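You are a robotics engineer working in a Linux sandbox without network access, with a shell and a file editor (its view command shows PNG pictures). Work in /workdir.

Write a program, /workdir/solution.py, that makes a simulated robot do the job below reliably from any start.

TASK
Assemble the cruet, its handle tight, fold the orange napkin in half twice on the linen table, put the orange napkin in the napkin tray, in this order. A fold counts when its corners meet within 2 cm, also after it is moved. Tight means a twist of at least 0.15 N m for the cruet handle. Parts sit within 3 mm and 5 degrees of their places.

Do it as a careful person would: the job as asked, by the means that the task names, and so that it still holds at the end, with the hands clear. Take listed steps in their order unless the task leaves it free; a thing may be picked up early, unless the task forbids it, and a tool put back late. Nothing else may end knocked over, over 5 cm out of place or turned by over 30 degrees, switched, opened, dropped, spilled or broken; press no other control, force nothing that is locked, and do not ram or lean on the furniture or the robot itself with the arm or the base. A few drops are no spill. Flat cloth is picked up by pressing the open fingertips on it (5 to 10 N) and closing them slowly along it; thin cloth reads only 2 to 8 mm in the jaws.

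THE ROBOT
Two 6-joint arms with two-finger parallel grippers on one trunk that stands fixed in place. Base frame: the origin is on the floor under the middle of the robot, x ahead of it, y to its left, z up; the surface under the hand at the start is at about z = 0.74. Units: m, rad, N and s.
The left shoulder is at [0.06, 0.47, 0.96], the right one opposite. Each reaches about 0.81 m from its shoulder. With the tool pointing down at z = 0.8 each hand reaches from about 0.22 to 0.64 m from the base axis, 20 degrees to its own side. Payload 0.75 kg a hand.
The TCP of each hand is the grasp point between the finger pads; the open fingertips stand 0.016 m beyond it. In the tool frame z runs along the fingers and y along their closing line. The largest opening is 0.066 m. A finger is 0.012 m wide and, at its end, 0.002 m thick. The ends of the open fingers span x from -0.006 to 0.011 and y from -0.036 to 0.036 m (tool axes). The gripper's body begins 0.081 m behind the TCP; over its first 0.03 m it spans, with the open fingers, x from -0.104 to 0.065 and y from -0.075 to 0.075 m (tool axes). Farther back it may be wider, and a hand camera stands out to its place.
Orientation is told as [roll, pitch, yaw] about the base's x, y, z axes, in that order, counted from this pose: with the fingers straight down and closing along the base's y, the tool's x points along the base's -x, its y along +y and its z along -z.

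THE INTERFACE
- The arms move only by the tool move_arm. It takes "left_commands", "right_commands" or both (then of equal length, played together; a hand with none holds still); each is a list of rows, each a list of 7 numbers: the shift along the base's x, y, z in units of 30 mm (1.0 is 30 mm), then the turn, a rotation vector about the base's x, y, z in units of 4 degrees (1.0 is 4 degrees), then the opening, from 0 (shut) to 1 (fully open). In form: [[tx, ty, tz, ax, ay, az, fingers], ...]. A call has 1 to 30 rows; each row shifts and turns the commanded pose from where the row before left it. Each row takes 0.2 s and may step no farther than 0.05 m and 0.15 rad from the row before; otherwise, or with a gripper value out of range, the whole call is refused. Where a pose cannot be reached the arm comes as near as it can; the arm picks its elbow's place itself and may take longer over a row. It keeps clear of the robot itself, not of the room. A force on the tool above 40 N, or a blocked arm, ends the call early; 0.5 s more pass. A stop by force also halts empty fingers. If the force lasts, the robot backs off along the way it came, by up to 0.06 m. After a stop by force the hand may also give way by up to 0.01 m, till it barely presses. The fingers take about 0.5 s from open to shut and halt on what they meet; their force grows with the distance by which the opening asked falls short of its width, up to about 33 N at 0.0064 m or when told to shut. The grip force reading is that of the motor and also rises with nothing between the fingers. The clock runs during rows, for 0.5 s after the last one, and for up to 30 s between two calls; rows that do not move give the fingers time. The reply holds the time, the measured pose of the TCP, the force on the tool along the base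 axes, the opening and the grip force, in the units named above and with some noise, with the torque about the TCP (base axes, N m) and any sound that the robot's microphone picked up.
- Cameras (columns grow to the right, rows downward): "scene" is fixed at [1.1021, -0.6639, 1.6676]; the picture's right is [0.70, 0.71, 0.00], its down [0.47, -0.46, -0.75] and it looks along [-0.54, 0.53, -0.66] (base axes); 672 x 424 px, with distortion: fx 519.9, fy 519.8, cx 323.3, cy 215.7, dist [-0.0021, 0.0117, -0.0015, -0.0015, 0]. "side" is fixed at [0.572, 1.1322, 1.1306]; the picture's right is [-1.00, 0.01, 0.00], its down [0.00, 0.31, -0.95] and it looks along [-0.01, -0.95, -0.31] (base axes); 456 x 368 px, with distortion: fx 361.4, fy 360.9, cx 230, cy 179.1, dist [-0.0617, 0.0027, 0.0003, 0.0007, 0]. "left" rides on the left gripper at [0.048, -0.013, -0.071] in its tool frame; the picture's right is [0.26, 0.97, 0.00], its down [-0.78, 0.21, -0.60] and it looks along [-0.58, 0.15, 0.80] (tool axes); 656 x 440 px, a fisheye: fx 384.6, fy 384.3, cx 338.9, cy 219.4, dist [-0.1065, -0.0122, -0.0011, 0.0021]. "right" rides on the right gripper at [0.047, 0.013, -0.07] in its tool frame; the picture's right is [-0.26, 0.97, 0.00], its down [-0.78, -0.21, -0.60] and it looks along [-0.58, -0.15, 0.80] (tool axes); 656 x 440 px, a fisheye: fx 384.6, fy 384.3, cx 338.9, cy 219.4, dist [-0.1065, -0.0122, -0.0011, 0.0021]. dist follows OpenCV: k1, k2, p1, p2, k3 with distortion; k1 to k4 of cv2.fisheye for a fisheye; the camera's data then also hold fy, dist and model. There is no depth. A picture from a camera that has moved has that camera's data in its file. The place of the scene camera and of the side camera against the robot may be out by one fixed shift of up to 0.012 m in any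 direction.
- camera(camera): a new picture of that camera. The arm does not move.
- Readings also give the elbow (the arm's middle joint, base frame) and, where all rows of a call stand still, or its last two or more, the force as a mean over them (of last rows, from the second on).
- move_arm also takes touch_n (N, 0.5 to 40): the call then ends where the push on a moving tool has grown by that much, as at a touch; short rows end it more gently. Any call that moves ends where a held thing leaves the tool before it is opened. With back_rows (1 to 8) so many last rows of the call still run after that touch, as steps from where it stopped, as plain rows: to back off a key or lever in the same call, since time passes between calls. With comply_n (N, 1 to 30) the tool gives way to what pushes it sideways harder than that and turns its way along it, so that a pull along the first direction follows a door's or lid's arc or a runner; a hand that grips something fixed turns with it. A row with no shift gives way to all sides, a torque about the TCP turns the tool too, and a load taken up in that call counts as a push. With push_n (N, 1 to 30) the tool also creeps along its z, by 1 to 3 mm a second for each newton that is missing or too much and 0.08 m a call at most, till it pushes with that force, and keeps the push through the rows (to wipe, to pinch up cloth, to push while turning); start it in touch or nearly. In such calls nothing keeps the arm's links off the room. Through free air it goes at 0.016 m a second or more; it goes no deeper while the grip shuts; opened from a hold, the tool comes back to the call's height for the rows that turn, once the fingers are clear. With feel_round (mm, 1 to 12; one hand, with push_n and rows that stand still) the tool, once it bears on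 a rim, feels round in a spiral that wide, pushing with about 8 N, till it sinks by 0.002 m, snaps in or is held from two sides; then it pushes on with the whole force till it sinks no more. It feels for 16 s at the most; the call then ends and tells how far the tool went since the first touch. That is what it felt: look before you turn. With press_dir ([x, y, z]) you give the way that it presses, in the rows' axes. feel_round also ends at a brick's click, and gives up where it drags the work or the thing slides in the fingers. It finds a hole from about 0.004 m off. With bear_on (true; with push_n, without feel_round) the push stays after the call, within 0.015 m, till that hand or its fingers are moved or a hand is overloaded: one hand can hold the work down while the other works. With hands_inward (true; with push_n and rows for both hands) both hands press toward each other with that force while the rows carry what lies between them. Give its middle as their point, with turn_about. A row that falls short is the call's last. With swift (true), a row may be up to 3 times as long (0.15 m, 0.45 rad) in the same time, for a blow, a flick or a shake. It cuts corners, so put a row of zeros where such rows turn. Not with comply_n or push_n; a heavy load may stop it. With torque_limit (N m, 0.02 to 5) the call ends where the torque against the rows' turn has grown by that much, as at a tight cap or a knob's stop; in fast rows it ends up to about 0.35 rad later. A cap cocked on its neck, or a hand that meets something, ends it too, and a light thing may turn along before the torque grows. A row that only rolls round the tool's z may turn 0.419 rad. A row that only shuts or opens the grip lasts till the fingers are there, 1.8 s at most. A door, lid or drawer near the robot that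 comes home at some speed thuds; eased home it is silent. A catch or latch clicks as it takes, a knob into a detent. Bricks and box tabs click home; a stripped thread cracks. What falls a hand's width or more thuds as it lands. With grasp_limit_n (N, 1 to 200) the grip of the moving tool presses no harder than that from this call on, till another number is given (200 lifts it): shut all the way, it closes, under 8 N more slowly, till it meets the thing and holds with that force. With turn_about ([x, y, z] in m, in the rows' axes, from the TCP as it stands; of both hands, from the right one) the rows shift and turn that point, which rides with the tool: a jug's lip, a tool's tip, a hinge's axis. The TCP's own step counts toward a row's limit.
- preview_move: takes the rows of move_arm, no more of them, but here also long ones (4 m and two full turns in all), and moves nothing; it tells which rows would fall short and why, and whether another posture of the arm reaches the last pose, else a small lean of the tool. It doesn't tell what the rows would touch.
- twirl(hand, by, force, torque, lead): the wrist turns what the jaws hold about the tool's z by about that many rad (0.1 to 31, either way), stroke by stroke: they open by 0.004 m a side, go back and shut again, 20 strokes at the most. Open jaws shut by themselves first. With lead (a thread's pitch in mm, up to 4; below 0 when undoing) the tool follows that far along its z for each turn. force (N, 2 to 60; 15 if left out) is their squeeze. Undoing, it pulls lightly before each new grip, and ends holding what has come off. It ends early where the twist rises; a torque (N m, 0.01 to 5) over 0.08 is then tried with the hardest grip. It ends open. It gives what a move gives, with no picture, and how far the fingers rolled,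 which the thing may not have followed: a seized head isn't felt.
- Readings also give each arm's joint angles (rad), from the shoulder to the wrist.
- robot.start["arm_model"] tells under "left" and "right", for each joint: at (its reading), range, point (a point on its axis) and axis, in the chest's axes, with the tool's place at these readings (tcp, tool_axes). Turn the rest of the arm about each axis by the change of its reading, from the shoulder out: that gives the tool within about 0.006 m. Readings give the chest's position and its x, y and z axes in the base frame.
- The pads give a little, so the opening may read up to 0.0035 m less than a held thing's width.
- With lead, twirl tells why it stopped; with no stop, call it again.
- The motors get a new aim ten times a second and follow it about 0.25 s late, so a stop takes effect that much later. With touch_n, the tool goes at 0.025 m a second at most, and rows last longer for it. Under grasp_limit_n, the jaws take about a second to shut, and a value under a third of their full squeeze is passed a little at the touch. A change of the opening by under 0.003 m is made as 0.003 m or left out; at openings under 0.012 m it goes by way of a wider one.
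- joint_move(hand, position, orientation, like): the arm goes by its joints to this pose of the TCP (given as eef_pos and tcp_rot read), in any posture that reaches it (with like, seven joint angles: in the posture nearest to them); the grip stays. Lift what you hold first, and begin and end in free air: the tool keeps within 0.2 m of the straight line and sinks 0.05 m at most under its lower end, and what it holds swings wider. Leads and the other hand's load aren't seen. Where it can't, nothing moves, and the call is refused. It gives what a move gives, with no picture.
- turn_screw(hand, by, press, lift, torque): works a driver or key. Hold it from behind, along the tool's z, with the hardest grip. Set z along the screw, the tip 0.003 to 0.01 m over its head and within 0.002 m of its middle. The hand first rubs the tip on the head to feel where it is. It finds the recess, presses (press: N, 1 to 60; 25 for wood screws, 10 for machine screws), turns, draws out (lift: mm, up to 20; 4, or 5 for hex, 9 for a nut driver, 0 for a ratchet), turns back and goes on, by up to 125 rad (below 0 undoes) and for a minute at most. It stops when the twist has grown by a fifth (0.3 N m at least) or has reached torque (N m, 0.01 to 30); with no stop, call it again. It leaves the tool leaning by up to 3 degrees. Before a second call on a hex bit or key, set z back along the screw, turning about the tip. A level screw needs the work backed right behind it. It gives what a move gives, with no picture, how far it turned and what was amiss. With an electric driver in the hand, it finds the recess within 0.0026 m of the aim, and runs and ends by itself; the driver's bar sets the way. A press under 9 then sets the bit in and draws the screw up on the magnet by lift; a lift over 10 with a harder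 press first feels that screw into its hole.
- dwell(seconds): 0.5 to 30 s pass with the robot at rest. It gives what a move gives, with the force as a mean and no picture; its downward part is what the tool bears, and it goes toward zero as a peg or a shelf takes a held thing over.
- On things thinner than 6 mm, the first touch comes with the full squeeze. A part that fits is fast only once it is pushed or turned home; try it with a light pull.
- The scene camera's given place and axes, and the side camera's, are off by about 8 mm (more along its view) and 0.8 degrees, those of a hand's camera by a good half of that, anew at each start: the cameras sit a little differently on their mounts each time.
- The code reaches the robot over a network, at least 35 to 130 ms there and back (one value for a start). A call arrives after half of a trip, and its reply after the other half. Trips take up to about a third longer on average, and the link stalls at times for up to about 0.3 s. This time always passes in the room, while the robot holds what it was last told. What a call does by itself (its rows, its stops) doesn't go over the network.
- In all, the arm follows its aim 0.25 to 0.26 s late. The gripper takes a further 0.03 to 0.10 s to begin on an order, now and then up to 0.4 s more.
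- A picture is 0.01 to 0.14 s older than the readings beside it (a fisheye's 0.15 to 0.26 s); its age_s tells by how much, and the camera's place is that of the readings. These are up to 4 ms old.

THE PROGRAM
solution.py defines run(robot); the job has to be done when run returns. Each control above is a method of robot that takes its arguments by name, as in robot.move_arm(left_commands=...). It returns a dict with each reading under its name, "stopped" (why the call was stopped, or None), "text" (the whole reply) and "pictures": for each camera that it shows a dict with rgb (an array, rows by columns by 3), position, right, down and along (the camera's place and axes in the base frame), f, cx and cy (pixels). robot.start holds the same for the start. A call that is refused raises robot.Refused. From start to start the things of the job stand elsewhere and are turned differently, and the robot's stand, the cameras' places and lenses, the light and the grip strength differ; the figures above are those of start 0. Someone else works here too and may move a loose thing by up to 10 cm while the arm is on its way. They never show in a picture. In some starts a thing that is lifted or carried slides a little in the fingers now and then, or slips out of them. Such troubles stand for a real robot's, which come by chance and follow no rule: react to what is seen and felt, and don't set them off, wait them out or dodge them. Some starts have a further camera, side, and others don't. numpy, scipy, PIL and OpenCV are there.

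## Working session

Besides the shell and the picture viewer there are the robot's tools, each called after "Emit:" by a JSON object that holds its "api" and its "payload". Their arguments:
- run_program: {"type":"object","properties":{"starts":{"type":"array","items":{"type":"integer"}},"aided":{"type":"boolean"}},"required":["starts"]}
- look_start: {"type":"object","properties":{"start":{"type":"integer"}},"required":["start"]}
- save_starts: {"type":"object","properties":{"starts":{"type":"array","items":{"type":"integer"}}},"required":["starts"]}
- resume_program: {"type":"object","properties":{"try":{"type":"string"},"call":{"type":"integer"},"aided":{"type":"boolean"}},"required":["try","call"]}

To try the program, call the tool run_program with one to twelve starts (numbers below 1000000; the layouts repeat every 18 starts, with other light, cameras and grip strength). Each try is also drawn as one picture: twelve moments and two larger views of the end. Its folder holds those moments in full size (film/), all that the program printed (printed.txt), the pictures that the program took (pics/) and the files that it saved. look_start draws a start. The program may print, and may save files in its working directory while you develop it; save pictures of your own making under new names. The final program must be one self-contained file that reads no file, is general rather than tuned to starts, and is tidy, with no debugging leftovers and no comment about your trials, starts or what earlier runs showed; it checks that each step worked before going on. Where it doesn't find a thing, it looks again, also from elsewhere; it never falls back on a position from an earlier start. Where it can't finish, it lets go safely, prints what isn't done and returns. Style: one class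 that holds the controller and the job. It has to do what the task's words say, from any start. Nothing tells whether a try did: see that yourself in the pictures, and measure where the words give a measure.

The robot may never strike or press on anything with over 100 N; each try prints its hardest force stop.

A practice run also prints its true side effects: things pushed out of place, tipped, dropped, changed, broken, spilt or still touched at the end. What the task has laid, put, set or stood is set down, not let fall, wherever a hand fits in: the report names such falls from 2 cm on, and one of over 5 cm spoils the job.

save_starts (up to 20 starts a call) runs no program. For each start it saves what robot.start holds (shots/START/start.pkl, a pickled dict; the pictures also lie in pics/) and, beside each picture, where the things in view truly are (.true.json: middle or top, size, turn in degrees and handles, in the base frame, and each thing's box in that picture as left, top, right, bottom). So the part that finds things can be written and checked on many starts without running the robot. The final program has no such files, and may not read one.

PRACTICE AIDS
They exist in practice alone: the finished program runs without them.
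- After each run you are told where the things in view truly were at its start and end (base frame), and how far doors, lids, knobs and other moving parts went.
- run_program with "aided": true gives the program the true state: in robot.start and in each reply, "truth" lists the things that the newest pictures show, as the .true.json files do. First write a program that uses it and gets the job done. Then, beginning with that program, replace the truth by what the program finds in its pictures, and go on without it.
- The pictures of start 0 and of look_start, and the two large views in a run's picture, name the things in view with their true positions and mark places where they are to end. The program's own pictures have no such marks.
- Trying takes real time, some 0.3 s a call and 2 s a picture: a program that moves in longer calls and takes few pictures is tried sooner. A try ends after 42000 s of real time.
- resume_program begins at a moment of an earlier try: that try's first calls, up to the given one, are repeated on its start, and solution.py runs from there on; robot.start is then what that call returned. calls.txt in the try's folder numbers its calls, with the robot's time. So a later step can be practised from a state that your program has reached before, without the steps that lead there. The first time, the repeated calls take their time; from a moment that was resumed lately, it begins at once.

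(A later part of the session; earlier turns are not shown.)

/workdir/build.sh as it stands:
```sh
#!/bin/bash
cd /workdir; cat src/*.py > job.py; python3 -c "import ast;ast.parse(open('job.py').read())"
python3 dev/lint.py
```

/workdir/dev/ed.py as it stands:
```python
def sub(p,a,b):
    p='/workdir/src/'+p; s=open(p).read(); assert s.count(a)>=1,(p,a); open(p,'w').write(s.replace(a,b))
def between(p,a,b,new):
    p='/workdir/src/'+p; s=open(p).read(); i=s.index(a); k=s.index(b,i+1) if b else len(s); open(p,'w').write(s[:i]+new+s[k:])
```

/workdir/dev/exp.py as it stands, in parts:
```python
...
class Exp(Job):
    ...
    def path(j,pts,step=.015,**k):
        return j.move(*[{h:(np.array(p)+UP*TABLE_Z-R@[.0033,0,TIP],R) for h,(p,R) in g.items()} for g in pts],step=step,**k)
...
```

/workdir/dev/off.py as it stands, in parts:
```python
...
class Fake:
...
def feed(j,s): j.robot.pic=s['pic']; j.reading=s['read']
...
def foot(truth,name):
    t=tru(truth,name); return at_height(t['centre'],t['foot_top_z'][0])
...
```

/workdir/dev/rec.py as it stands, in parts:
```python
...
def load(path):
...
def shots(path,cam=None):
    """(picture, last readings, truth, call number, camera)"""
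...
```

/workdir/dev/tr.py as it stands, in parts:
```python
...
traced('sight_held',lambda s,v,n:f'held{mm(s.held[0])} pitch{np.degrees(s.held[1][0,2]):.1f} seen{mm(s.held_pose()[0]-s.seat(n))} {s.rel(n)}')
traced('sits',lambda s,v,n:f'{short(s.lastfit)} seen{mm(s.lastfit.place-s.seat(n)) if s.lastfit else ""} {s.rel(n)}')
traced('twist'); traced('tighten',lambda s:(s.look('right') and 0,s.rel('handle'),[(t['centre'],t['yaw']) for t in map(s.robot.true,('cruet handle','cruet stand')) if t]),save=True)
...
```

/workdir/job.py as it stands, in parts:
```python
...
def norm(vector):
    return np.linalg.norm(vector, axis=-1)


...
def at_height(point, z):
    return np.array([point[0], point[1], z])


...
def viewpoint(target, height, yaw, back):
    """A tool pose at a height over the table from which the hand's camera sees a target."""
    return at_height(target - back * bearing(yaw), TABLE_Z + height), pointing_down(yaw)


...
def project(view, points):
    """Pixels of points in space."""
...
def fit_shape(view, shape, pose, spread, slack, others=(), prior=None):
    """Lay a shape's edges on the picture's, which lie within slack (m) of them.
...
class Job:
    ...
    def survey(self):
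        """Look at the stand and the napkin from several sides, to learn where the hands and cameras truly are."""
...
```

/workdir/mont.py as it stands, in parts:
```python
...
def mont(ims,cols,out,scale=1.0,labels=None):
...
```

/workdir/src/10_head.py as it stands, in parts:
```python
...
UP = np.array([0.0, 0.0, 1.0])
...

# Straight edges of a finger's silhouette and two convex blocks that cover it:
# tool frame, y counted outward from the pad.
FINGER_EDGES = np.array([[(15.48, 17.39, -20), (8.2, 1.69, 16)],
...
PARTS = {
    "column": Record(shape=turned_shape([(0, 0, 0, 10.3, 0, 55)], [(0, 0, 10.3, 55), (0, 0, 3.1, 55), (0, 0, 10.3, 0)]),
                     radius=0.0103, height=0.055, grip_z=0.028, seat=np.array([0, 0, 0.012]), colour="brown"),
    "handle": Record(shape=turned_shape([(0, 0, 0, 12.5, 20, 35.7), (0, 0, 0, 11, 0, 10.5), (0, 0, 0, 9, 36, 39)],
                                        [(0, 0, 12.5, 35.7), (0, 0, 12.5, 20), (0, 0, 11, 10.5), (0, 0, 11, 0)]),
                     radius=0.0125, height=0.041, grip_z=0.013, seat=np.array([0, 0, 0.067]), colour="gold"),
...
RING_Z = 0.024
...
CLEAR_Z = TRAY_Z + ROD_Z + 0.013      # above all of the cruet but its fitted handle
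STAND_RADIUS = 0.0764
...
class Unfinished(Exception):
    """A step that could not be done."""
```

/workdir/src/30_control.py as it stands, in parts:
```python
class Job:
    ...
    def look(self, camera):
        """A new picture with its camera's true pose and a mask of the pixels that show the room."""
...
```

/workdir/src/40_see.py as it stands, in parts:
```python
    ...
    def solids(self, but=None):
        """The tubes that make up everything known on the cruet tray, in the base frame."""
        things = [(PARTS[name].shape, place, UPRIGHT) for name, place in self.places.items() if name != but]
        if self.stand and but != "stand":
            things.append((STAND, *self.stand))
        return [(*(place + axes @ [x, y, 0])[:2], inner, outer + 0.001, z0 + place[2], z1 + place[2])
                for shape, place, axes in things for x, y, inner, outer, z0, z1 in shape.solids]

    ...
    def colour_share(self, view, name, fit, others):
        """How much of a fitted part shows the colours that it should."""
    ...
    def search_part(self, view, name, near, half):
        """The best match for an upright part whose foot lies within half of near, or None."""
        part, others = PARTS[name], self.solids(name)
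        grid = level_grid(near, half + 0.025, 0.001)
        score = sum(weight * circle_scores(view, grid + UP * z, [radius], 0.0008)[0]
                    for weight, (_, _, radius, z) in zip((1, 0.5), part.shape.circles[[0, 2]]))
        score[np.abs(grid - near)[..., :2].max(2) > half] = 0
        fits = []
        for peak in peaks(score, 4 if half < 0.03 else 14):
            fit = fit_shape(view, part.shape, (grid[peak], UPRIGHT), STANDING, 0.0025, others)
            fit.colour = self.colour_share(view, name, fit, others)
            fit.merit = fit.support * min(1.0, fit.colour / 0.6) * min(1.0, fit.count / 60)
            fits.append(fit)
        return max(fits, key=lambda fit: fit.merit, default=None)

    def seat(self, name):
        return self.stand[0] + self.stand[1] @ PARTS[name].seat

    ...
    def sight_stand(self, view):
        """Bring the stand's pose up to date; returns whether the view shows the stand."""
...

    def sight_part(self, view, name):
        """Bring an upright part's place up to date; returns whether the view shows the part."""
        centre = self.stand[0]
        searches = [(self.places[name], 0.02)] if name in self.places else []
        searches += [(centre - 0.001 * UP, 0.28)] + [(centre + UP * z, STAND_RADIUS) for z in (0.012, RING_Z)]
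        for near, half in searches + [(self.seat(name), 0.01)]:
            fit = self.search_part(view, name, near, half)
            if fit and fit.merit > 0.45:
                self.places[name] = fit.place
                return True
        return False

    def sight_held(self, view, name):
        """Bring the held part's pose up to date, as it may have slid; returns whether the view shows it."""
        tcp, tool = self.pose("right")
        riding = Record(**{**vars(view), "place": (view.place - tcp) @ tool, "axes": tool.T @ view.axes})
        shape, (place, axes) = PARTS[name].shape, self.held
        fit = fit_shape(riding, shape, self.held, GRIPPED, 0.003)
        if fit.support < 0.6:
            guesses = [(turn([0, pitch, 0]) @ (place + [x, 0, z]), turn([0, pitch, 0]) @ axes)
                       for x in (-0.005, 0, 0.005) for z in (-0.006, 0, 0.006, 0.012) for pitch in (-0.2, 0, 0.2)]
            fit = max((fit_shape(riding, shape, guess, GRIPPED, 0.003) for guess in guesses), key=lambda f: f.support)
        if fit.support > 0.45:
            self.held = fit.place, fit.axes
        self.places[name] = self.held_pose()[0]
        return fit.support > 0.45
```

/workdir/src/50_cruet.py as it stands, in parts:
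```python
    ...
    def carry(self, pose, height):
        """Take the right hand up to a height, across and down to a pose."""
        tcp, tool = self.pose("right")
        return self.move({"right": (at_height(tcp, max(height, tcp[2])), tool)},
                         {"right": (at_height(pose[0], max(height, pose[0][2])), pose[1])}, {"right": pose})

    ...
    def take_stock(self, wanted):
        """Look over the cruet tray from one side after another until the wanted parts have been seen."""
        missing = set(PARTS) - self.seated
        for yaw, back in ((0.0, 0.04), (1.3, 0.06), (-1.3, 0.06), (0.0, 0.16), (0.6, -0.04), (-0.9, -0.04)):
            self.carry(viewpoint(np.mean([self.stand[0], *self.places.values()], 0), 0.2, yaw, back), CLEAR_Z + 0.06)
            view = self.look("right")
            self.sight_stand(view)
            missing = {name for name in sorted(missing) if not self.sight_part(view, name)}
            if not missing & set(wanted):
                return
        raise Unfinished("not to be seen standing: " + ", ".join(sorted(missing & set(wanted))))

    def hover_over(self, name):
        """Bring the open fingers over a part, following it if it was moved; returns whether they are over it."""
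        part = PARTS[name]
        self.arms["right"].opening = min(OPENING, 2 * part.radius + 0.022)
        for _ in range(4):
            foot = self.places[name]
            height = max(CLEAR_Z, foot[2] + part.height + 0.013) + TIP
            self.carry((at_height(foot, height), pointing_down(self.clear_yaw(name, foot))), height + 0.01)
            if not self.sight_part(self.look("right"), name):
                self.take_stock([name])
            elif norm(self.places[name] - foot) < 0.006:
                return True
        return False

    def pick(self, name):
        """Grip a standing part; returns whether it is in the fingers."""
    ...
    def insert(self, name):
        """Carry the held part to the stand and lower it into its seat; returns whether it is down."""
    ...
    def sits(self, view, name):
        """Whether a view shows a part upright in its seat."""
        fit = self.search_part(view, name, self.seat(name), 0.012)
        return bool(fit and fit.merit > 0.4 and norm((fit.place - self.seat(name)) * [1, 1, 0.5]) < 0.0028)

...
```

```bash
cd /workdir; for d in runs/021*; do echo == $d; grep -v 'SAVED\|sight_held\|fit_part\|insert.*True\|pick.*True' $d/out.txt | cut -c1-200 | awk '/twist/{printf "%s ",$4; next}{print}'; done
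```

```text
== runs/021_start1
calib 1.0 [ 1.   0.2  0.3 -4.3  0.6  0.5] [ 0.4  0.1 -0.3 -0.9  1.5  2.5] [('s', 4), ('l', 2), ('r', 4), ('l', 2), ('r', 4), ('l', 2), ('r', 6), ('l', 1), ('r', 7), ('l', 2), ('r', 2), ('l', 3)]
[26-34] take_stock -> None 
[48-48] sits column -> True fit(485.9 -323.3 756.9) s0.92 n105 c1.00 seen(0.0 0.1 0.4) true(0.0 0.0 0.0) tilt0
[65-65] sits pepper -> True fit(518.5 -289.8 757.6) s0.67 n186 c0.88 seen(-0.9 0.1 1.8) true(-0.3 -0.3 0.0) tilt0
[88-88] sits salt -> True fit(519.6 -355.7 757.1) s0.88 n147 c1.00 seen(0.3 0.8 0.8) true(0.7 0.3 0.0) tilt0
[106-106] sits oregano -> True fit(452.7 -290.1 757.3) s0.68 n171 c0.58 seen(-0.2 0.1 1.8) true(0.3 -0.3 0.0) tilt0
[124-124] sits mustard -> True fit(452.7 -355.6 756.9) s0.85 n203 c0.82 seen(-0.5 0.7 1.4) true(0.3 1.3 0.0) tilt0
[140-140] sits handle -> True fit(485.8 -322.9 814.7) s0.62 n112 c0.93 seen(-0.0 0.2 3.2) true(0.0 0.0 3.0) tilt0
-0.100 -0.100 -0.100 -0.100   !! [188] cruet handle (489.0 -324.0 843.0) -> (492.0 -320.0 832.0) 113.0 tilt 0
-0.110   ** [204] stopped in row 15 (right hand): the torque grew by the amount asked; the commanded pose is now the measured on
0.420 0.580 0.410 [140-211] tighten -> None (0, 'true(0.0 0.0 0.0) tilt0', [([0.492, -0.32, 0.831], -50.0), ([0.492, -0.32, 0.783], -91.0)])
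== runs/021_start2
calib 1.0 [ 0.4  0.1  0.   0.1 -2.9 -1.8] [-0.1  0.  -0.8 -0.4  1.7  2.5] [('s', 4), ('l', 3), ('r', 4), ('l', 1), ('r', 5), ('l', 3), ('r', 6), ('l', 1), ('r', 7), ('l', 3), ('r', 2), ('l', 2), ('r',
Traceback (most recent call last):
  File "solution.py", line 6, in run
    j.survey(); j.save('survey'); j.assemble_cruet(); j.save('cruet')
                                  ~~~~~~~~~~~~~~~~^^
  File "/workdir/job.py", line 991, in assemble_cruet
    self.take_stock(PARTS)
    ~~~~~~~~~~~~~~~^^^^^^^
  File "/workdir/dev/tr.py", line 41, in f
    r=getattr(super(Trace,s),name)(*a,**k)
  File "/workdir/job.py", line 846, in take_stock
    raise Unfinished("not to be seen standing: " + ", ".join(sorted(missing & set(wanted))))
job.Unfinished: not to be seen standing: salt
== runs/021_start3
calib 1.0 [-0.6 -0.4  0.1  2.2  2.6  0.2] [ 1.2  0.1 -0.5 -2.5 -1.9 -1.1] [('s', 4), ('l', 3), ('r', 4), ('l', 2), ('r', 4), ('l', 2), ('r', 6), ('l', 1), ('r', 4), ('l', 2), ('r', 1), ('l', 3), ('r',
Traceback (most recent call last):
  File "solution.py", line 6, in run
    j.survey(); j.save('survey'); j.assemble_cruet(); j.save('cruet')
                                  ~~~~~~~~~~~~~~~~^^
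  File "/workdir/job.py", line 991, in assemble_cruet
    self.take_stock(PARTS)
    ~~~~~~~~~~~~~~~^^^^^^^
  File "/workdir/dev/tr.py", line 41, in f
    r=getattr(super(Trace,s),name)(*a,**k)
  File "/workdir/job.py", line 846, in take_stock
    raise Unfinished("not to be seen standing: " + ", ".join(sorted(missing & set(wanted))))
job.Unfinished: not to be seen standing: salt
== runs/021_start4
calib 1.0 [-0.  -0.3  0.3 -1.   1.3  3.5] [ 0.7  0.1 -0.3 -1.  -2.1 -2.1] [('s', 4), ('l', 4), ('r', 4), ('l', 1), ('r', 4), ('l', 4), ('r', 6), ('l', 1), ('r', 3), ('l', 1), ('r', 2), ('l', 2)]
Traceback (most recent call last):
  File "solution.py", line 6, in run
    j.survey(); j.save('survey'); j.assemble_cruet(); j.save('cruet')
                                  ~~~~~~~~~~~~~~~~^^
  File "/workdir/job.py", line 991, in assemble_cruet
    self.take_stock(PARTS)
    ~~~~~~~~~~~~~~~^^^^^^^
  File "/workdir/dev/tr.py", line 41, in f
    r=getattr(super(Trace,s),name)(*a,**k)
  File "/workdir/job.py", line 846, in take_stock
    raise Unfinished("not to be seen standing: " + ", ".join(sorted(missing & set(wanted))))
job.Unfinished: not to be seen standing: salt
```

```bash
cd /workdir && cat > tmp/ev.py <<'E'
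import sys; sys.path[:0]=['/workdir/dev','/workdir']
from off import *
import pickle,glob
ims=[]
for run in sorted(glob.glob('runs/'+sys.argv[1]+'*')):
    d=pickle.load(open(run+'/survey.pkl','rb')); S=[s for s in shots(run,'right') if d['n']<s['n']<=40]
    j=Job.__new__(Job); vars(j).update(d); j.robot=Fake(None); T=load(run)[0][2]['truth']
    c=np.mean([j.marks[n] for n in POTS],0); off=at_height(c-foot(T,'stand'),0); j.stand=at_height(c,TRAY_Z),UPRIGHT; print(run,off*1e3)
    for s in S:
        feed(j,s); v=j.look('right'); row=[]
        for name in PARTS:
            p=foot(T,name)+off; j.places={}
            f=fit_shape(v,PARTS[name].shape,(p,UPRIGHT),STANDING,.003,j.solids()); col=j.colour_share(v,name,f,j.solids())
            g=j.search_part(v,name,j.stand[0],.28); e=norm(g.place-p)*1e3
            row.append(f'{name[:3]} {f.support:.2f}/{col:.2f}/{f.count:3d} {g.merit:.2f}{"+" if e<4 else "x"}')
            if name=='salt': ims.append(cv2.resize(cv2.getRectSubPix(v.rgb[...,::-1].astype(np.uint8),(80,80),tuple(project(v,p+UP*.05))),(160,160),interpolation=cv2.INTER_CUBIC))
        print(s['n'],' | '.join(row))
mont(ims,8,'tmp/m.png',1,['']*len(ims))
E
time python3 tmp/ev.py 021
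```

```text
runs/021_start1 [-3.0  0.6  0.0]
26 col 1.00/0.00/ 33 0.33x | han 0.87/0.82/130 0.88+ | mus 0.85/0.90/249 0.84+ | ore 0.89/0.79/157 0.00x | pep 0.73/0.89/234 0.73+ | sal 0.72/1.00/182 0.72+
28 col 0.96/1.00/119 0.97+ | han 0.71/0.86/102 0.71+ | mus 0.90/1.00/100 0.88+ | ore 0.89/0.81/199 0.88+ | pep 0.00/0.00/  0 0.36x | sal 0.00/0.00/  0 0.32x
30 col 0.95/1.00/130 0.96+ | han 0.81/1.00/126 0.82+ | mus 0.83/0.62/246 0.82+ | ore 0.70/0.90/203 0.70+ | pep 0.83/0.00/ 59 0.32x | sal 0.00/0.00/  0 0.29x
32 col 0.94/1.00/131 0.94+ | han 0.00/0.00/  3 0.39x | mus 0.85/0.88/228 0.84+ | ore 0.83/0.81/199 0.82+ | pep 0.69/0.85/222 0.68+ | sal 0.00/0.00/  0 0.34x
34 col 0.83/1.00/131 0.83+ | han 0.86/0.75/124 0.86+ | mus 0.77/0.96/244 0.79+ | ore 0.90/0.77/202 0.90+ | pep 0.79/0.95/163 0.80+ | sal 0.86/0.72/161 0.86+
36 col 0.96/1.00/130 0.96+ | han 0.79/0.90/ 86 0.81+ | mus 0.00/0.00/  0 0.05x | ore 0.00/0.00/ 10 0.00x | pep 0.00/0.00/  0 0.31x | sal 0.00/0.00/  0 0.35x
38 col 0.84/1.00/130 0.83+ | han 0.62/0.88/ 88 0.62+ | mus 0.00/0.00/  0 0.15x | ore 0.00/0.00/ 12 0.01x | pep 0.00/0.00/  0 0.39x | sal 0.00/0.00/  0 0.48x
runs/021_start2 [ 0.7  3.5  0.0]
26 col 1.00/0.86/ 59 0.98+ | han 0.80/0.68/128 0.80+ | mus 0.85/0.86/249 0.85+ | ore 0.78/0.91/160 0.03x | pep 0.65/0.88/235 0.66+ | sal 0.85/1.00/181 0.85+
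28 col 0.88/1.00/116 0.88+ | han 0.80/0.75/116 0.79+ | mus 0.95/0.64/ 94 0.95+ | ore 0.71/0.85/200 0.72+ | pep 0.00/0.00/  0 0.34x | sal 0.00/0.00/  0 0.58x
30 col 0.91/1.00/131 0.92+ | han 0.80/0.85/126 0.79+ | mus 0.83/0.75/244 0.84+ | ore 0.69/0.90/202 0.68+ | pep 0.65/0.00/ 42 0.32x | sal 0.00/0.00/  0 0.31x
32 col 0.76/1.00/131 0.77+ | han 0.00/0.00/ 11 0.43x | mus 0.84/0.88/233 0.85+ | ore 0.75/0.85/198 0.72+ | pep 0.68/0.81/221 0.70+ | sal 0.00/0.00/  0 0.37x
34 col 0.84/0.00/131 0.03x | han 0.87/0.60/124 0.87x | mus 0.80/0.96/245 0.82+ | ore 0.82/0.85/202 0.81+ | pep 0.70/0.95/162 0.70+ | sal 0.72/1.00/141 0.36+
36 col 0.93/1.00/130 0.92+ | han 0.82/0.80/120 0.81+ | mus 0.00/0.00/  0 0.04x | ore 0.00/0.00/  0 0.01x | pep 0.00/0.00/  0 0.36x | sal 1.00/0.00/ 24 0.08x
38 col 0.86/1.00/130 0.86+ | han 0.90/0.80/118 0.91+ | mus 0.83/0.82/102 0.84+ | ore 0.80/0.83/203 0.78+ | pep 0.00/0.00/  0 0.32x | sal 0.00/0.00/  0 0.43x
runs/021_start3 [-1.6 -3.4  0.0]
26 col 0.79/1.00/114 0.80+ | han 0.85/0.80/125 0.85+ | mus 0.80/0.93/247 0.79+ | ore 0.85/0.00/134 0.00x | pep 0.68/0.90/226 0.66+ | sal 0.79/1.00/169 0.78+
28 col 0.80/0.00/ 50 0.31x | han 0.81/0.80/127 0.81+ | mus 0.93/0.00/ 43 0.07x | ore 0.76/0.81/200 0.76+ | pep 0.00/0.00/  0 0.36x | sal 0.00/0.00/  0 0.12x
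30 col 0.97/1.00/130 0.95+ | han 0.83/0.93/122 0.84+ | mus 0.84/0.93/212 0.84+ | ore 0.73/0.81/206 0.74+ | pep 0.69/0.00/ 61 0.41x | sal 0.00/0.00/  0 0.25x
32 col 0.94/1.00/131 0.93+ | han 0.00/0.00/  4 0.37x | mus 0.83/0.92/212 0.83+ | ore 0.73/0.81/200 0.73+ | pep 0.69/0.96/220 0.69+ | sal 0.00/0.00/  0 0.33x
34 col 0.73/1.00/131 0.71+ | han 0.77/0.72/124 0.78+ | mus 0.83/0.96/245 0.84+ | ore 0.85/0.81/202 0.85+ | pep 0.63/0.94/137 0.63+ | sal 0.79/0.00/ 54 0.31x
36 col 0.81/1.00/130 0.82+ | han 0.85/0.88/120 0.83+ | mus 0.00/0.00/  0 0.12x | ore 0.00/0.00/  0 0.00x | pep 0.00/0.00/  0 0.37x | sal 0.00/0.00/  0 0.00x
38 col 0.78/1.00/130 0.81+ | han 0.87/0.90/108 0.86+ | mus 0.92/0.89/ 74 0.92+ | ore 0.82/0.79/202 0.83+ | pep 0.00/0.00/  0 0.29x | sal 0.00/0.00/  0 0.28x
runs/021_start4 [ 0.6 -1.5  0.0]
28 col 0.80/1.00/131 0.80+ | han 0.77/0.75/126 0.77+ | mus 0.80/0.93/249 0.80+ | ore 0.77/0.89/153 0.77+ | pep 0.67/0.90/226 0.67+ | sal 0.58/1.00/165 0.58+
30 col 0.89/0.00/ 57 0.25x | han 0.75/0.82/126 0.75+ | mus 0.79/0.00/ 71 0.11x | ore 0.81/0.81/201 0.80+ | pep 0.00/0.00/  0 0.37x | sal 0.00/0.00/  0 0.29x
32 col 0.94/1.00/130 0.94+ | han 0.79/0.90/122 0.80+ | mus 0.77/0.93/217 0.78+ | ore 0.73/0.82/212 0.72+ | pep 0.82/0.00/ 97 0.29x | sal 0.00/0.00/  0 0.43x
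34 col 0.94/1.00/131 0.93+ | han 0.00/0.00/  0 0.39x | mus 0.71/0.91/212 0.72+ | ore 0.72/0.85/199 0.73+ | pep 0.52/0.93/222 0.53+ | sal 0.00/0.00/  0 0.31x
36 col 0.73/1.00/131 0.73+ | han 0.81/0.75/124 0.82+ | mus 0.77/0.93/246 0.76+ | ore 0.76/0.81/203 0.74+ | pep 0.74/0.93/130 0.74+ | sal 0.63/0.00/ 86 0.25x
38 col 0.93/1.00/131 0.95+ | han 0.82/0.88/120 0.81+ | mus 0.00/0.00/  0 0.16x | ore 0.00/0.00/  0 0.00x | pep 0.00/0.00/  0 0.35x | sal 0.00/0.00/  0 0.31x
40 col 0.88/1.00/130 0.87+ | han 0.87/0.85/111 0.88+ | mus 0.86/0.80/ 77 0.82+ | ore 0.78/0.83/204 0.78+ | pep 0.00/0.00/  0 0.26x | sal 0.00/0.00/  0 0.43x
real	1m4.168s
user	1m1.694s
sys	0m2.397s
```

View /workdir/tmp/m.png

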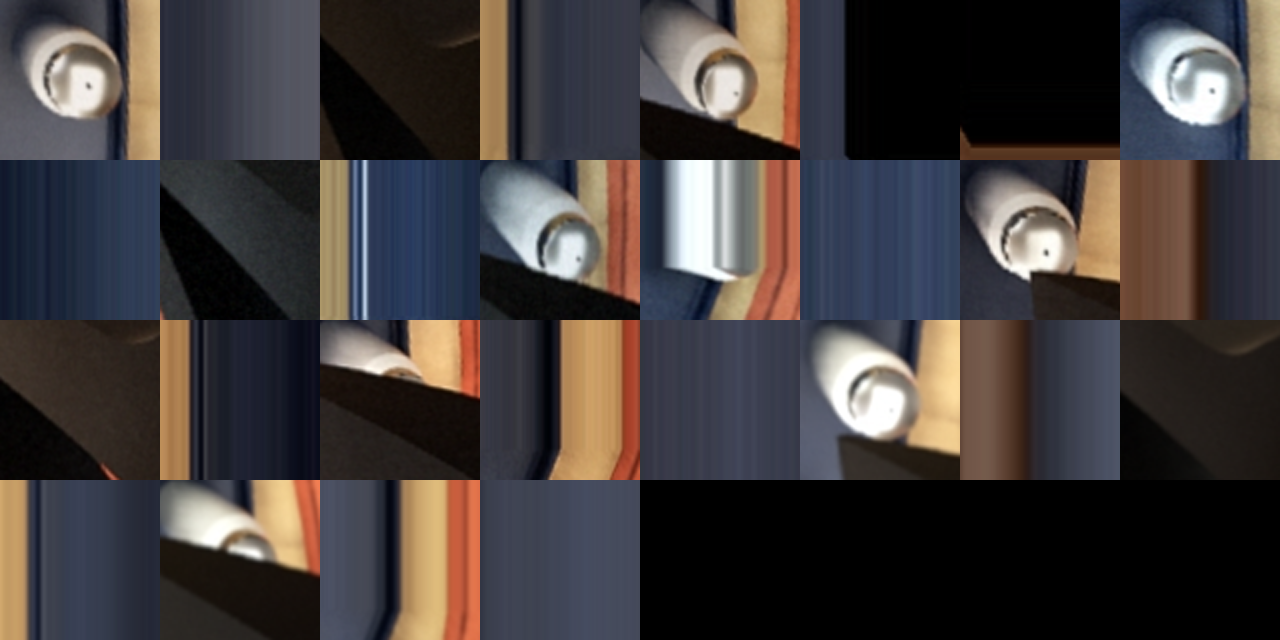

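```bash
cd /workdir && cat > tmp/patch.py <<'E'
import sys; sys.path[:0]=['/workdir/dev']
from ed import *
between('40_see.py','    def sight_part(','    def sight_held(','''    def best_match(self, view, name):
        """The best match for an upright part: where it was, else anywhere round the stand or on it."""
        centre, best = self.stand[0], NO_MATCH
        searches = [(self.places[name], 0.02)] if name in self.places else []
        searches += [(centre - 0.001 * UP, 0.3)] + [(centre + UP * z, STAND_RADIUS) for z in (0.012, RING_Z)]
        for near, half in searches + [(self.seat(name), 0.01)]:
            if best.merit < SURE:
                best = max(best, self.search_part(view, name, near, half), key=lambda fit: fit.merit)
        return best

    def sight_part(self, view, name):
        """Bring an upright part's place up to date; returns whether the view shows the part."""
        fit = self.best_match(view, name)
        if fit.merit > LIKELY:
            self.places[name] = fit.place
        return fit.merit > LIKELY

''')
sub('40_see.py','default=None)','default=NO_MATCH)')
sub('40_see.py','within half of near, or None.','within half of near.')
sub('10_head.py','\n# Straight edges','''
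# Merits of a match between a shape and a picture.
LIKELY, SURE = 0.45, 0.6
NO_MATCH = Record(merit=0.0)

# Straight edges''')
between('50_cruet.py','        missing = set(PARTS)','    def hover_over','''        merits = {name: LIKELY for name in PARTS if name not in self.seated}
        for yaw, back in ((0.0, 0.13), (0.0, 0.0), (1.4, 0.13), (-1.4, 0.1), (0.0, 0.22), (0.8, -0.03), (-0.9, -0.03)):
            self.carry(viewpoint(self.stand[0], 0.27, yaw, back), CLEAR_Z + 0.06)
            view = self.look("right")
            self.sight_stand(view)
            for name in merits:
                fit = self.best_match(view, name) if merits[name] < SURE else NO_MATCH
                if fit.merit > merits[name]:
                    merits[name], self.places[name] = fit.merit, fit.place
            if all(merits[name] >= SURE for name in wanted):
                break
        return [name for name in wanted if merits[name] == LIKELY]

''')
sub('50_cruet.py','until the wanted parts have been seen."""','for the wanted parts; returns those not seen."""')
sub('50_cruet.py','return bool(fit and fit.merit > 0.4 and norm((fit.place - self.seat(name)) * [1, 1, 0.5]) < 0.0028)','return fit.merit > LIKELY and norm((fit.place - self.seat(name)) * [1, 1, 0.4]) < 0.0028')
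sub('50_cruet.py','''            self.take_stock([name])
        raise''','''            if self.take_stock([name]):
                break
        raise''')
sub('50_cruet.py','''        self.take_stock(PARTS)
''','''        missing = self.take_stock(PARTS)
        if missing:
            raise Unfinished("not to be seen: " + ", ".join(missing))
''')
E
python3 tmp/patch.py; ./build.sh; sed -i 's/if s.lastfit else/if s.lastfit.merit else/' dev/tr.py
cat > rep.sh <<'E'
#!/bin/bash
# rep.sh RUN : short report
cd /workdir; for d in runs/$1*; do echo == $d; grep -v 'SAVED\|sight_held.*True\|fit_part\|insert.*True\|pick.*True\|sits.*True\|^calib 1.0\|torque grew' $d/out.txt | cut -c1-200 | awk '/twist/{printf "%s ",$4; next}{print}'; done
E
chmod +x rep.sh
```

```text
(no output)
```

Emit:
{"api": "run_program", "payload": {"starts": [2,3,4,5,6,7,8,9], "aided": true}}

```text
start 2: the program ran to its end; ended at 140 s after 103 calls; force stops 0; side effects: none; picture: runs/022_start2/film.png
truly, at the start (base frame, m): salt pot middle [0.355, -0.272, 0.775], turned -90.0 degrees; pepper pot middle [0.355, -0.342, 0.775], turned -90.0 degrees; oregano pot middle [0.433, -0.45, 0.775], turned -90.0 degrees; mustard pot middle [0.352, -0.418, 0.775], turned -90.0 degrees; cruet column middle [0.5, -0.45, 0.771], turned -90.0 degrees; cruet handle middle [0.55, -0.42, 0.764], turned -90.0 degrees; orange napkin middle [0.46, -0.042, 0.741], its own corners [[0.285, 0.139, 0.741], [0.283, -0.217, 0.741], [0.634, -0.219, 0.741], [0.637, 0.128, 0.741]], 97% lying open; linen table top [0.545, -0.02, 0.74], turned -90.0 degrees; napkin tray top [0.445, 0.32, 0.745], turned -90.0 degrees; cruet tray middle [0.445, -0.36, 0.746], turned -90.0 degrees; cruet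 stand middle [0.489, -0.324, 0.783], turned -90.0 degrees; napkin tray middle [0.445, 0.32, 0.755], turned -90.0 degrees
truly, at the end (base frame, m): salt pot middle [0.355, -0.272, 0.775], turned -90.0 degrees; pepper pot middle [0.355, -0.342, 0.775], turned -90.0 degrees; oregano pot middle [0.433, -0.45, 0.775], turned -90.0 degrees; mustard pot middle [0.352, -0.418, 0.775], turned -90.0 degrees; cruet column middle [0.5, -0.45, 0.771], turned -90.0 degrees; cruet handle middle [0.55, -0.42, 0.764], turned -90.0 degrees; orange napkin middle [0.46, -0.042, 0.741], its own corners [[0.285, 0.139, 0.741], [0.283, -0.217, 0.741], [0.634, -0.219, 0.741], [0.637, 0.128, 0.741]], 97% lying open; linen table top [0.545, -0.02, 0.74], turned -90.0 degrees; napkin tray top [0.445, 0.32, 0.745], turned -90.0 degrees; cruet stand middle [0.489, -0.324, 0.783], turned -90.0 degrees; cruet tray middle [0.445, -0.36, 0.746], turned -90.0 degrees; napkin tray middle [0.445, 0.32, 0.755], turned -90.0 degrees

start 3: the program ran to its end; ended at 394 s after 227 calls; force stops 0; side effects: none; picture: runs/022_start3/film.png
truly, at the start (base frame, m): salt pot middle [0.355, -0.272, 0.775], turned -90.0 degrees; pepper pot middle [0.355, -0.342, 0.775], turned -90.0 degrees; oregano pot middle [0.433, -0.45, 0.775], turned -90.0 degrees; mustard pot middle [0.352, -0.418, 0.775], turned -90.0 degrees; cruet column middle [0.5, -0.45, 0.771], turned -90.0 degrees; cruet handle middle [0.55, -0.42, 0.764], turned -90.0 degrees; orange napkin middle [0.42, -0.032, 0.741], its own corners [[0.253, 0.156, 0.741], [0.235, -0.199, 0.741], [0.586, -0.215, 0.741], [0.603, 0.131, 0.741]], 98% lying open; linen table top [0.545, -0.02, 0.74], turned -90.0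 degrees; napkin tray top [0.445, 0.32, 0.745], turned -90.0 degrees; cruet tray middle [0.445, -0.36, 0.746], turned -90.0 degrees; cruet stand middle [0.489, -0.324, 0.783], turned -90.0 degrees; napkin tray middle [0.445, 0.32, 0.755], turned -90.0 degrees
truly, at the end (base frame, m): salt pot middle [0.525, -0.355, 0.787], turned -151.0 degrees; pepper pot middle [0.525, -0.29, 0.787], turned -111.0 degrees; oregano pot middle [0.459, -0.288, 0.787], turned -103.0 degrees; mustard pot middle [0.459, -0.355, 0.787], turned -66.0 degrees; cruet column middle [0.492, -0.321, 0.783], turned -93.0 degrees; cruet handle middle [0.492, -0.322, 0.831], turned -49.0 degrees; orange napkin middle [0.42, -0.032, 0.741], its own corners [[0.253, 0.156, 0.741], [0.235, -0.199, 0.741], [0.586, -0.215, 0.741], [0.603, 0.131, 0.741]], 98% lying open; linen table top [0.545, -0.02, 0.74], turned -90.0 degrees; napkin tray top [0.445, 0.32, 0.745], turned -90.0 degrees; cruet stand middle [0.492, -0.322, 0.783], turned -91.0 degrees; cruet tray middle [0.446, -0.359, 0.746], turned -90.0 degrees; napkin tray middle [0.445, 0.32, 0.755], turned -90.0 degrees

start 4: the program ran to its end; ended at 384 s after 224 calls; force stops 0; side effects: none; picture: runs/022_start4/film.png
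truly, at the start (base frame, m): salt pot middle [0.355, -0.272, 0.775], turned -90.0 degrees; pepper pot middle [0.355, -0.342, 0.775], turned -90.0 degrees; oregano pot middle [0.433, -0.45, 0.775], turned -90.0 degrees; mustard pot middle [0.352, -0.418, 0.775], turned -90.0 degrees; cruet column middle [0.5, -0.45, 0.771], turned -90.0 degrees; cruet handle middle [0.55, -0.42, 0.764], turned -90.0 degrees; orange napkin middle [0.414, -0.021, 0.741], its own corners [[0.21, 0.126, 0.741], [0.27, -0.225, 0.741], [0.616, -0.164, 0.741], [0.558, 0.178, 0.741]], 98% lying open; linen table top [0.545, -0.02, 0.74], turned -90.0 degrees; napkin tray top [0.445, 0.32, 0.745], turned -90.0 degrees; cruet tray middle [0.445, -0.36, 0.746], turned -90.0 degrees; cruet stand middle [0.489, -0.324, 0.783], turned -90.0 degrees; napkin tray middle [0.445, 0.32, 0.755], turned -90.0 degrees
truly, at the end (base frame, m): salt pot middle [0.524, -0.354, 0.787], turned -150.0 degrees; pepper pot middle [0.523, -0.287, 0.787], turned -115.0 degrees; oregano pot middle [0.457, -0.287, 0.787], turned -106.0 degrees; mustard pot middle [0.457, -0.354, 0.787], turned -65.0 degrees; cruet column middle [0.489, -0.32, 0.783], turned -97.0 degrees; cruet handle middle [0.49, -0.321, 0.831], turned -46.0 degrees; orange napkin middle [0.414, -0.021, 0.741], its own corners [[0.21, 0.126, 0.741], [0.27, -0.225, 0.741], [0.616, -0.164, 0.741], [0.558, 0.178, 0.741]], 98% lying open; linen table top [0.545, -0.02, 0.74], turned -90.0 degrees; napkin tray top [0.445, 0.32, 0.745], turned -90.0 degrees; cruet stand middle [0.49, -0.321, 0.783], turned -90.0 degrees; cruet tray middle [0.446, -0.359, 0.746], turned -90.0 degrees; napkin tray middle [0.445, 0.32, 0.755], turned -90.0 degrees

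start 5: the program ran to its end; ended at 246 s after 166 calls; force stops 0; side effects: cr handle is still touched; picture: runs/022_start5/film.png
truly, at the start (base frame, m): salt pot middle [0.355, -0.272, 0.775], turned -90.0 degrees; pepper pot middle [0.355, -0.342, 0.775], turned -90.0 degrees; oregano pot middle [0.433, -0.45, 0.775], turned -90.0 degrees; mustard pot middle [0.352, -0.418, 0.775], turned -90.0 degrees; cruet column middle [0.5, -0.45, 0.771], turned -90.0 degrees; cruet handle middle [0.55, -0.42, 0.764], turned -90.0 degrees; orange napkin middle [0.481, -0.031, 0.741], its own corners [[0.296, 0.14, 0.741], [0.313, -0.215, 0.741], [0.664, -0.198, 0.741], [0.648, 0.149, 0.741]], 98% lying open; linen table top [0.545, -0.02, 0.74], turned -90.0 degrees; napkin tray top [0.445, 0.32, 0.745], turned -90.0 degrees; cruet stand middle [0.489, -0.324, 0.783], turned -90.0 degrees; cruet tray middle [0.445, -0.36, 0.746], turned -90.0 degrees
truly, at the end (base frame, m): salt pot middle [0.511, -0.36, 0.787], turned -150.0 degrees; pepper pot middle [0.509, -0.293, 0.787], turned -110.0 degrees; oregano pot middle [0.443, -0.293, 0.787], turned -105.0 degrees; mustard pot middle [0.444, -0.361, 0.787], turned -66.0 degrees; cruet column middle [0.477, -0.326, 0.783], turned -92.0 degrees; cruet handle middle [0.516, -0.196, 1.001], turned -64.0 degrees; orange napkin middle [0.481, -0.031, 0.741], its own corners [[0.296, 0.14, 0.741], [0.313, -0.215, 0.741], [0.664, -0.198, 0.741], [0.648, 0.149, 0.741]], 98% lying open; linen table top [0.545, -0.02, 0.74], turned -90.0 degrees; napkin tray top [0.445, 0.32, 0.745], turned -90.0 degrees; cruet stand middle [0.477, -0.327, 0.783], turned -89.0 degrees; cruet tray middle [0.445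, -0.36, 0.746], turned -90.0 degrees; napkin tray middle [0.445, 0.32, 0.755], turned -90.0 degrees

start 6: the program ran to its end; ended at 363 s after 212 calls; force stops 0; side effects: none; picture: runs/022_start6/film.png
truly, at the start (base frame, m): salt pot middle [0.355, -0.272, 0.775], turned -90.0 degrees; pepper pot middle [0.355, -0.342, 0.775], turned -90.0 degrees; oregano pot middle [0.433, -0.45, 0.775], turned -90.0 degrees; mustard pot middle [0.352, -0.418, 0.775], turned -90.0 degrees; cruet column middle [0.5, -0.45, 0.771], turned -90.0 degrees; cruet handle middle [0.55, -0.42, 0.764], turned -90.0 degrees; orange napkin middle [0.513, -0.011, 0.741], its own corners [[0.324, 0.155, 0.741], [0.35, -0.2, 0.741], [0.7, -0.173, 0.741], [0.675, 0.173, 0.741]], 98% lying open; linen table top [0.545, -0.02, 0.74], turned -90.0 degrees; napkin tray top [0.445, 0.32, 0.745], turned -90.0 degrees; cruet tray middle [0.445, -0.36, 0.746], turned -90.0 degrees; cruet stand middle [0.489, -0.324, 0.783], turned -90.0 degrees; napkin tray middle [0.445, 0.32, 0.755], turned -90.0 degrees
truly, at the end (base frame, m): salt pot middle [0.529, -0.36, 0.787], turned -150.0 degrees; pepper pot middle [0.53, -0.293, 0.787], turned -110.0 degrees; oregano pot middle [0.463, -0.294, 0.787], turned -105.0 degrees; mustard pot middle [0.463, -0.36, 0.787], turned -66.0 degrees; cruet column middle [0.496, -0.327, 0.783], turned -95.0 degrees; cruet handle middle [0.496, -0.326, 0.831], turned -66.0 degrees; orange napkin middle [0.513, -0.011, 0.741], its own corners [[0.324, 0.155, 0.741], [0.35, -0.2, 0.741], [0.7, -0.173, 0.741], [0.675, 0.173, 0.741]], 98% lying open; linen table top [0.545, -0.02, 0.74], turned -90.0 degrees; napkin tray top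 [0.445, 0.32, 0.745], turned -90.0 degrees; cruet stand middle [0.496, -0.326, 0.783], turned -91.0 degrees; cruet tray middle [0.447, -0.36, 0.746], turned -90.0 degrees; napkin tray middle [0.445, 0.32, 0.755], turned -90.0 degrees

start 7: the program ran to its end; ended at 353 s after 210 calls; force stops 0; side effects: none; picture: runs/022_start7/film.png
truly, at the start (base frame, m): salt pot middle [0.355, -0.272, 0.775], turned -90.0 degrees; pepper pot middle [0.355, -0.342, 0.775], turned -90.0 degrees; oregano pot middle [0.433, -0.45, 0.775], turned -90.0 degrees; mustard pot middle [0.352, -0.418, 0.775], turned -90.0 degrees; cruet column middle [0.5, -0.45, 0.771], turned -90.0 degrees; cruet handle middle [0.55, -0.42, 0.764], turned -90.0 degrees; orange napkin middle [0.495, 0.005, 0.741], its own corners [[0.323, 0.189, 0.741], [0.314, -0.167, 0.741], [0.665, -0.175, 0.741], [0.675, 0.172, 0.741]], 98% lying open; linen table top [0.545, -0.02, 0.74], turned -90.0 degrees; napkin tray top [0.445, 0.32, 0.745], turned -90.0 degrees; cruet stand middle [0.489, -0.324, 0.783], turned -90.0 degrees; cruet tray middle [0.445, -0.36, 0.746], turned -90.0 degrees; napkin tray middle [0.445, 0.32, 0.755], turned -90.0 degrees
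truly, at the end (base frame, m): salt pot middle [0.523, -0.355, 0.787], turned -151.0 degrees; pepper pot middle [0.526, -0.289, 0.787], turned -112.0 degrees; oregano pot middle [0.459, -0.287, 0.787], turned -107.0 degrees; mustard pot middle [0.457, -0.353, 0.787], turned -68.0 degrees; cruet column middle [0.491, -0.321, 0.783], turned -93.0 degrees; cruet handle middle [0.491, -0.321, 0.831], turned -52.0 degrees; orange napkin middle [0.495, 0.005, 0.741], its own corners [[0.323, 0.189, 0.741], [0.314, -0.167, 0.741], [0.665, -0.175, 0.741], [0.675, 0.172, 0.741]], 98% lying open; linen table top [0.545, -0.02, 0.74], turned -90.0 degrees; napkin tray top [0.445, 0.32, 0.745], turned -90.0 degrees; cruet stand middle [0.491, -0.321, 0.783], turned -92.0 degrees; cruet tray middle [0.446, -0.359, 0.746], turned -90.0 degrees; napkin tray middle [0.445, 0.32, 0.755], turned -90.0 degrees

start 8: the program ran to its end; ended at 277 s after 147 calls; force stops 0; side effects: none; picture: runs/022_start8/film.png
truly, at the start (base frame, m): salt pot middle [0.355, -0.272, 0.775], turned -90.0 degrees; pepper pot middle [0.355, -0.342, 0.775], turned -90.0 degrees; oregano pot middle [0.433, -0.45, 0.775], turned -90.0 degrees; mustard pot middle [0.352, -0.418, 0.775], turned -90.0 degrees; cruet column middle [0.5, -0.45, 0.771], turned -90.0 degrees; cruet handle middle [0.55, -0.42, 0.764], turned -90.0 degrees; orange napkin middle [0.472, -0.046, 0.741], its own corners [[0.296, 0.134, 0.741], [0.296, -0.222, 0.741], [0.647, -0.221, 0.741], [0.647, 0.125, 0.741]], 97% lying open; linen table top [0.545, -0.02, 0.74], turned -90.0 degrees; napkin tray top [0.445, 0.32, 0.745], turned -90.0 degrees; cruet tray middle [0.445, -0.36, 0.746],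 turned -90.0 degrees; cruet stand middle [0.489, -0.324, 0.783], turned -90.0 degrees; napkin tray middle [0.445, 0.32, 0.755], turned -90.0 degrees
truly, at the end (base frame, m): salt pot middle [0.355, -0.272, 0.775], turned -90.0 degrees; pepper pot middle [0.355, -0.342, 0.775], turned -90.0 degrees; oregano pot middle [0.433, -0.45, 0.775], turned -90.0 degrees; mustard pot middle [0.352, -0.418, 0.775], turned -90.0 degrees; cruet column middle [0.489, -0.325, 0.783], turned -97.0 degrees; cruet handle middle [0.55, -0.42, 0.764], turned -90.0 degrees; orange napkin middle [0.472, -0.046, 0.741], its own corners [[0.296, 0.134, 0.741], [0.296, -0.222, 0.741], [0.647, -0.221, 0.741], [0.647, 0.125, 0.741]], 97% lying open; linen table top [0.545, -0.02, 0.74], turned -90.0 degrees; napkin tray top [0.445, 0.32, 0.745], turned -90.0 degrees; cruet stand middle [0.488, -0.325, 0.783], turned -90.0 degrees; cruet tray middle [0.445, -0.36, 0.746], turned -90.0 degrees; napkin tray middle [0.445, 0.32, 0.755], turned -90.0 degrees

start 9: the program ran to its end; ended at 846 s after 454 calls; force stops 0; side effects: none; picture: runs/022_start9/film.png
truly, at the start (base frame, m): salt pot middle [0.355, -0.272, 0.775], turned -90.0 degrees; pepper pot middle [0.355, -0.342, 0.775], turned -90.0 degrees; oregano pot middle [0.433, -0.45, 0.775], turned -90.0 degrees; mustard pot middle [0.352, -0.418, 0.775], turned -90.0 degrees; cruet column middle [0.5, -0.45, 0.771], turned -90.0 degrees; cruet handle middle [0.55, -0.42, 0.764], turned -90.0 degrees; orange napkin middle [0.502, -0.036, 0.741], its own corners [[0.314, 0.132, 0.741], [0.338, -0.223, 0.741], [0.688, -0.2, 0.741], [0.666, 0.146, 0.741]], 97% lying open; linen table top [0.545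, -0.02, 0.74], turned -90.0 degrees; napkin tray top [0.445, 0.32, 0.745], turned -90.0 degrees; cruet tray middle [0.445, -0.36, 0.746], turned -90.0 degrees; cruet stand middle [0.489, -0.324, 0.783], turned -90.0 degrees; napkin tray middle [0.445, 0.32, 0.755], turned -90.0 degrees
truly, at the end (base frame, m): salt pot middle [0.491, -0.362, 0.787], turned -149.0 degrees; pepper pot middle [0.489, -0.294, 0.787], turned -107.0 degrees; oregano pot middle [0.423, -0.297, 0.787], turned -103.0 degrees; mustard pot middle [0.425, -0.365, 0.787], turned -62.0 degrees; cruet column middle [0.457, -0.329, 0.783], turned -97.0 degrees; cruet handle middle [0.554, -0.335, 0.757], turned -164.0 degrees; orange napkin middle [0.502, -0.036, 0.741], its own corners [[0.314, 0.132, 0.741], [0.338, -0.223, 0.741], [0.688, -0.2, 0.741], [0.666, 0.146, 0.741]], 97% lying open; linen table top [0.545, -0.02, 0.74], turned -90.0 degrees; napkin tray top [0.445, 0.32, 0.745], turned -90.0 degrees; cruet stand middle [0.457, -0.33, 0.783], turned -88.0 degrees; cruet tray middle [0.444, -0.36, 0.746], turned -90.0 degrees; napkin tray middle [0.445, 0.32, 0.755], turned -90.0 degrees
```

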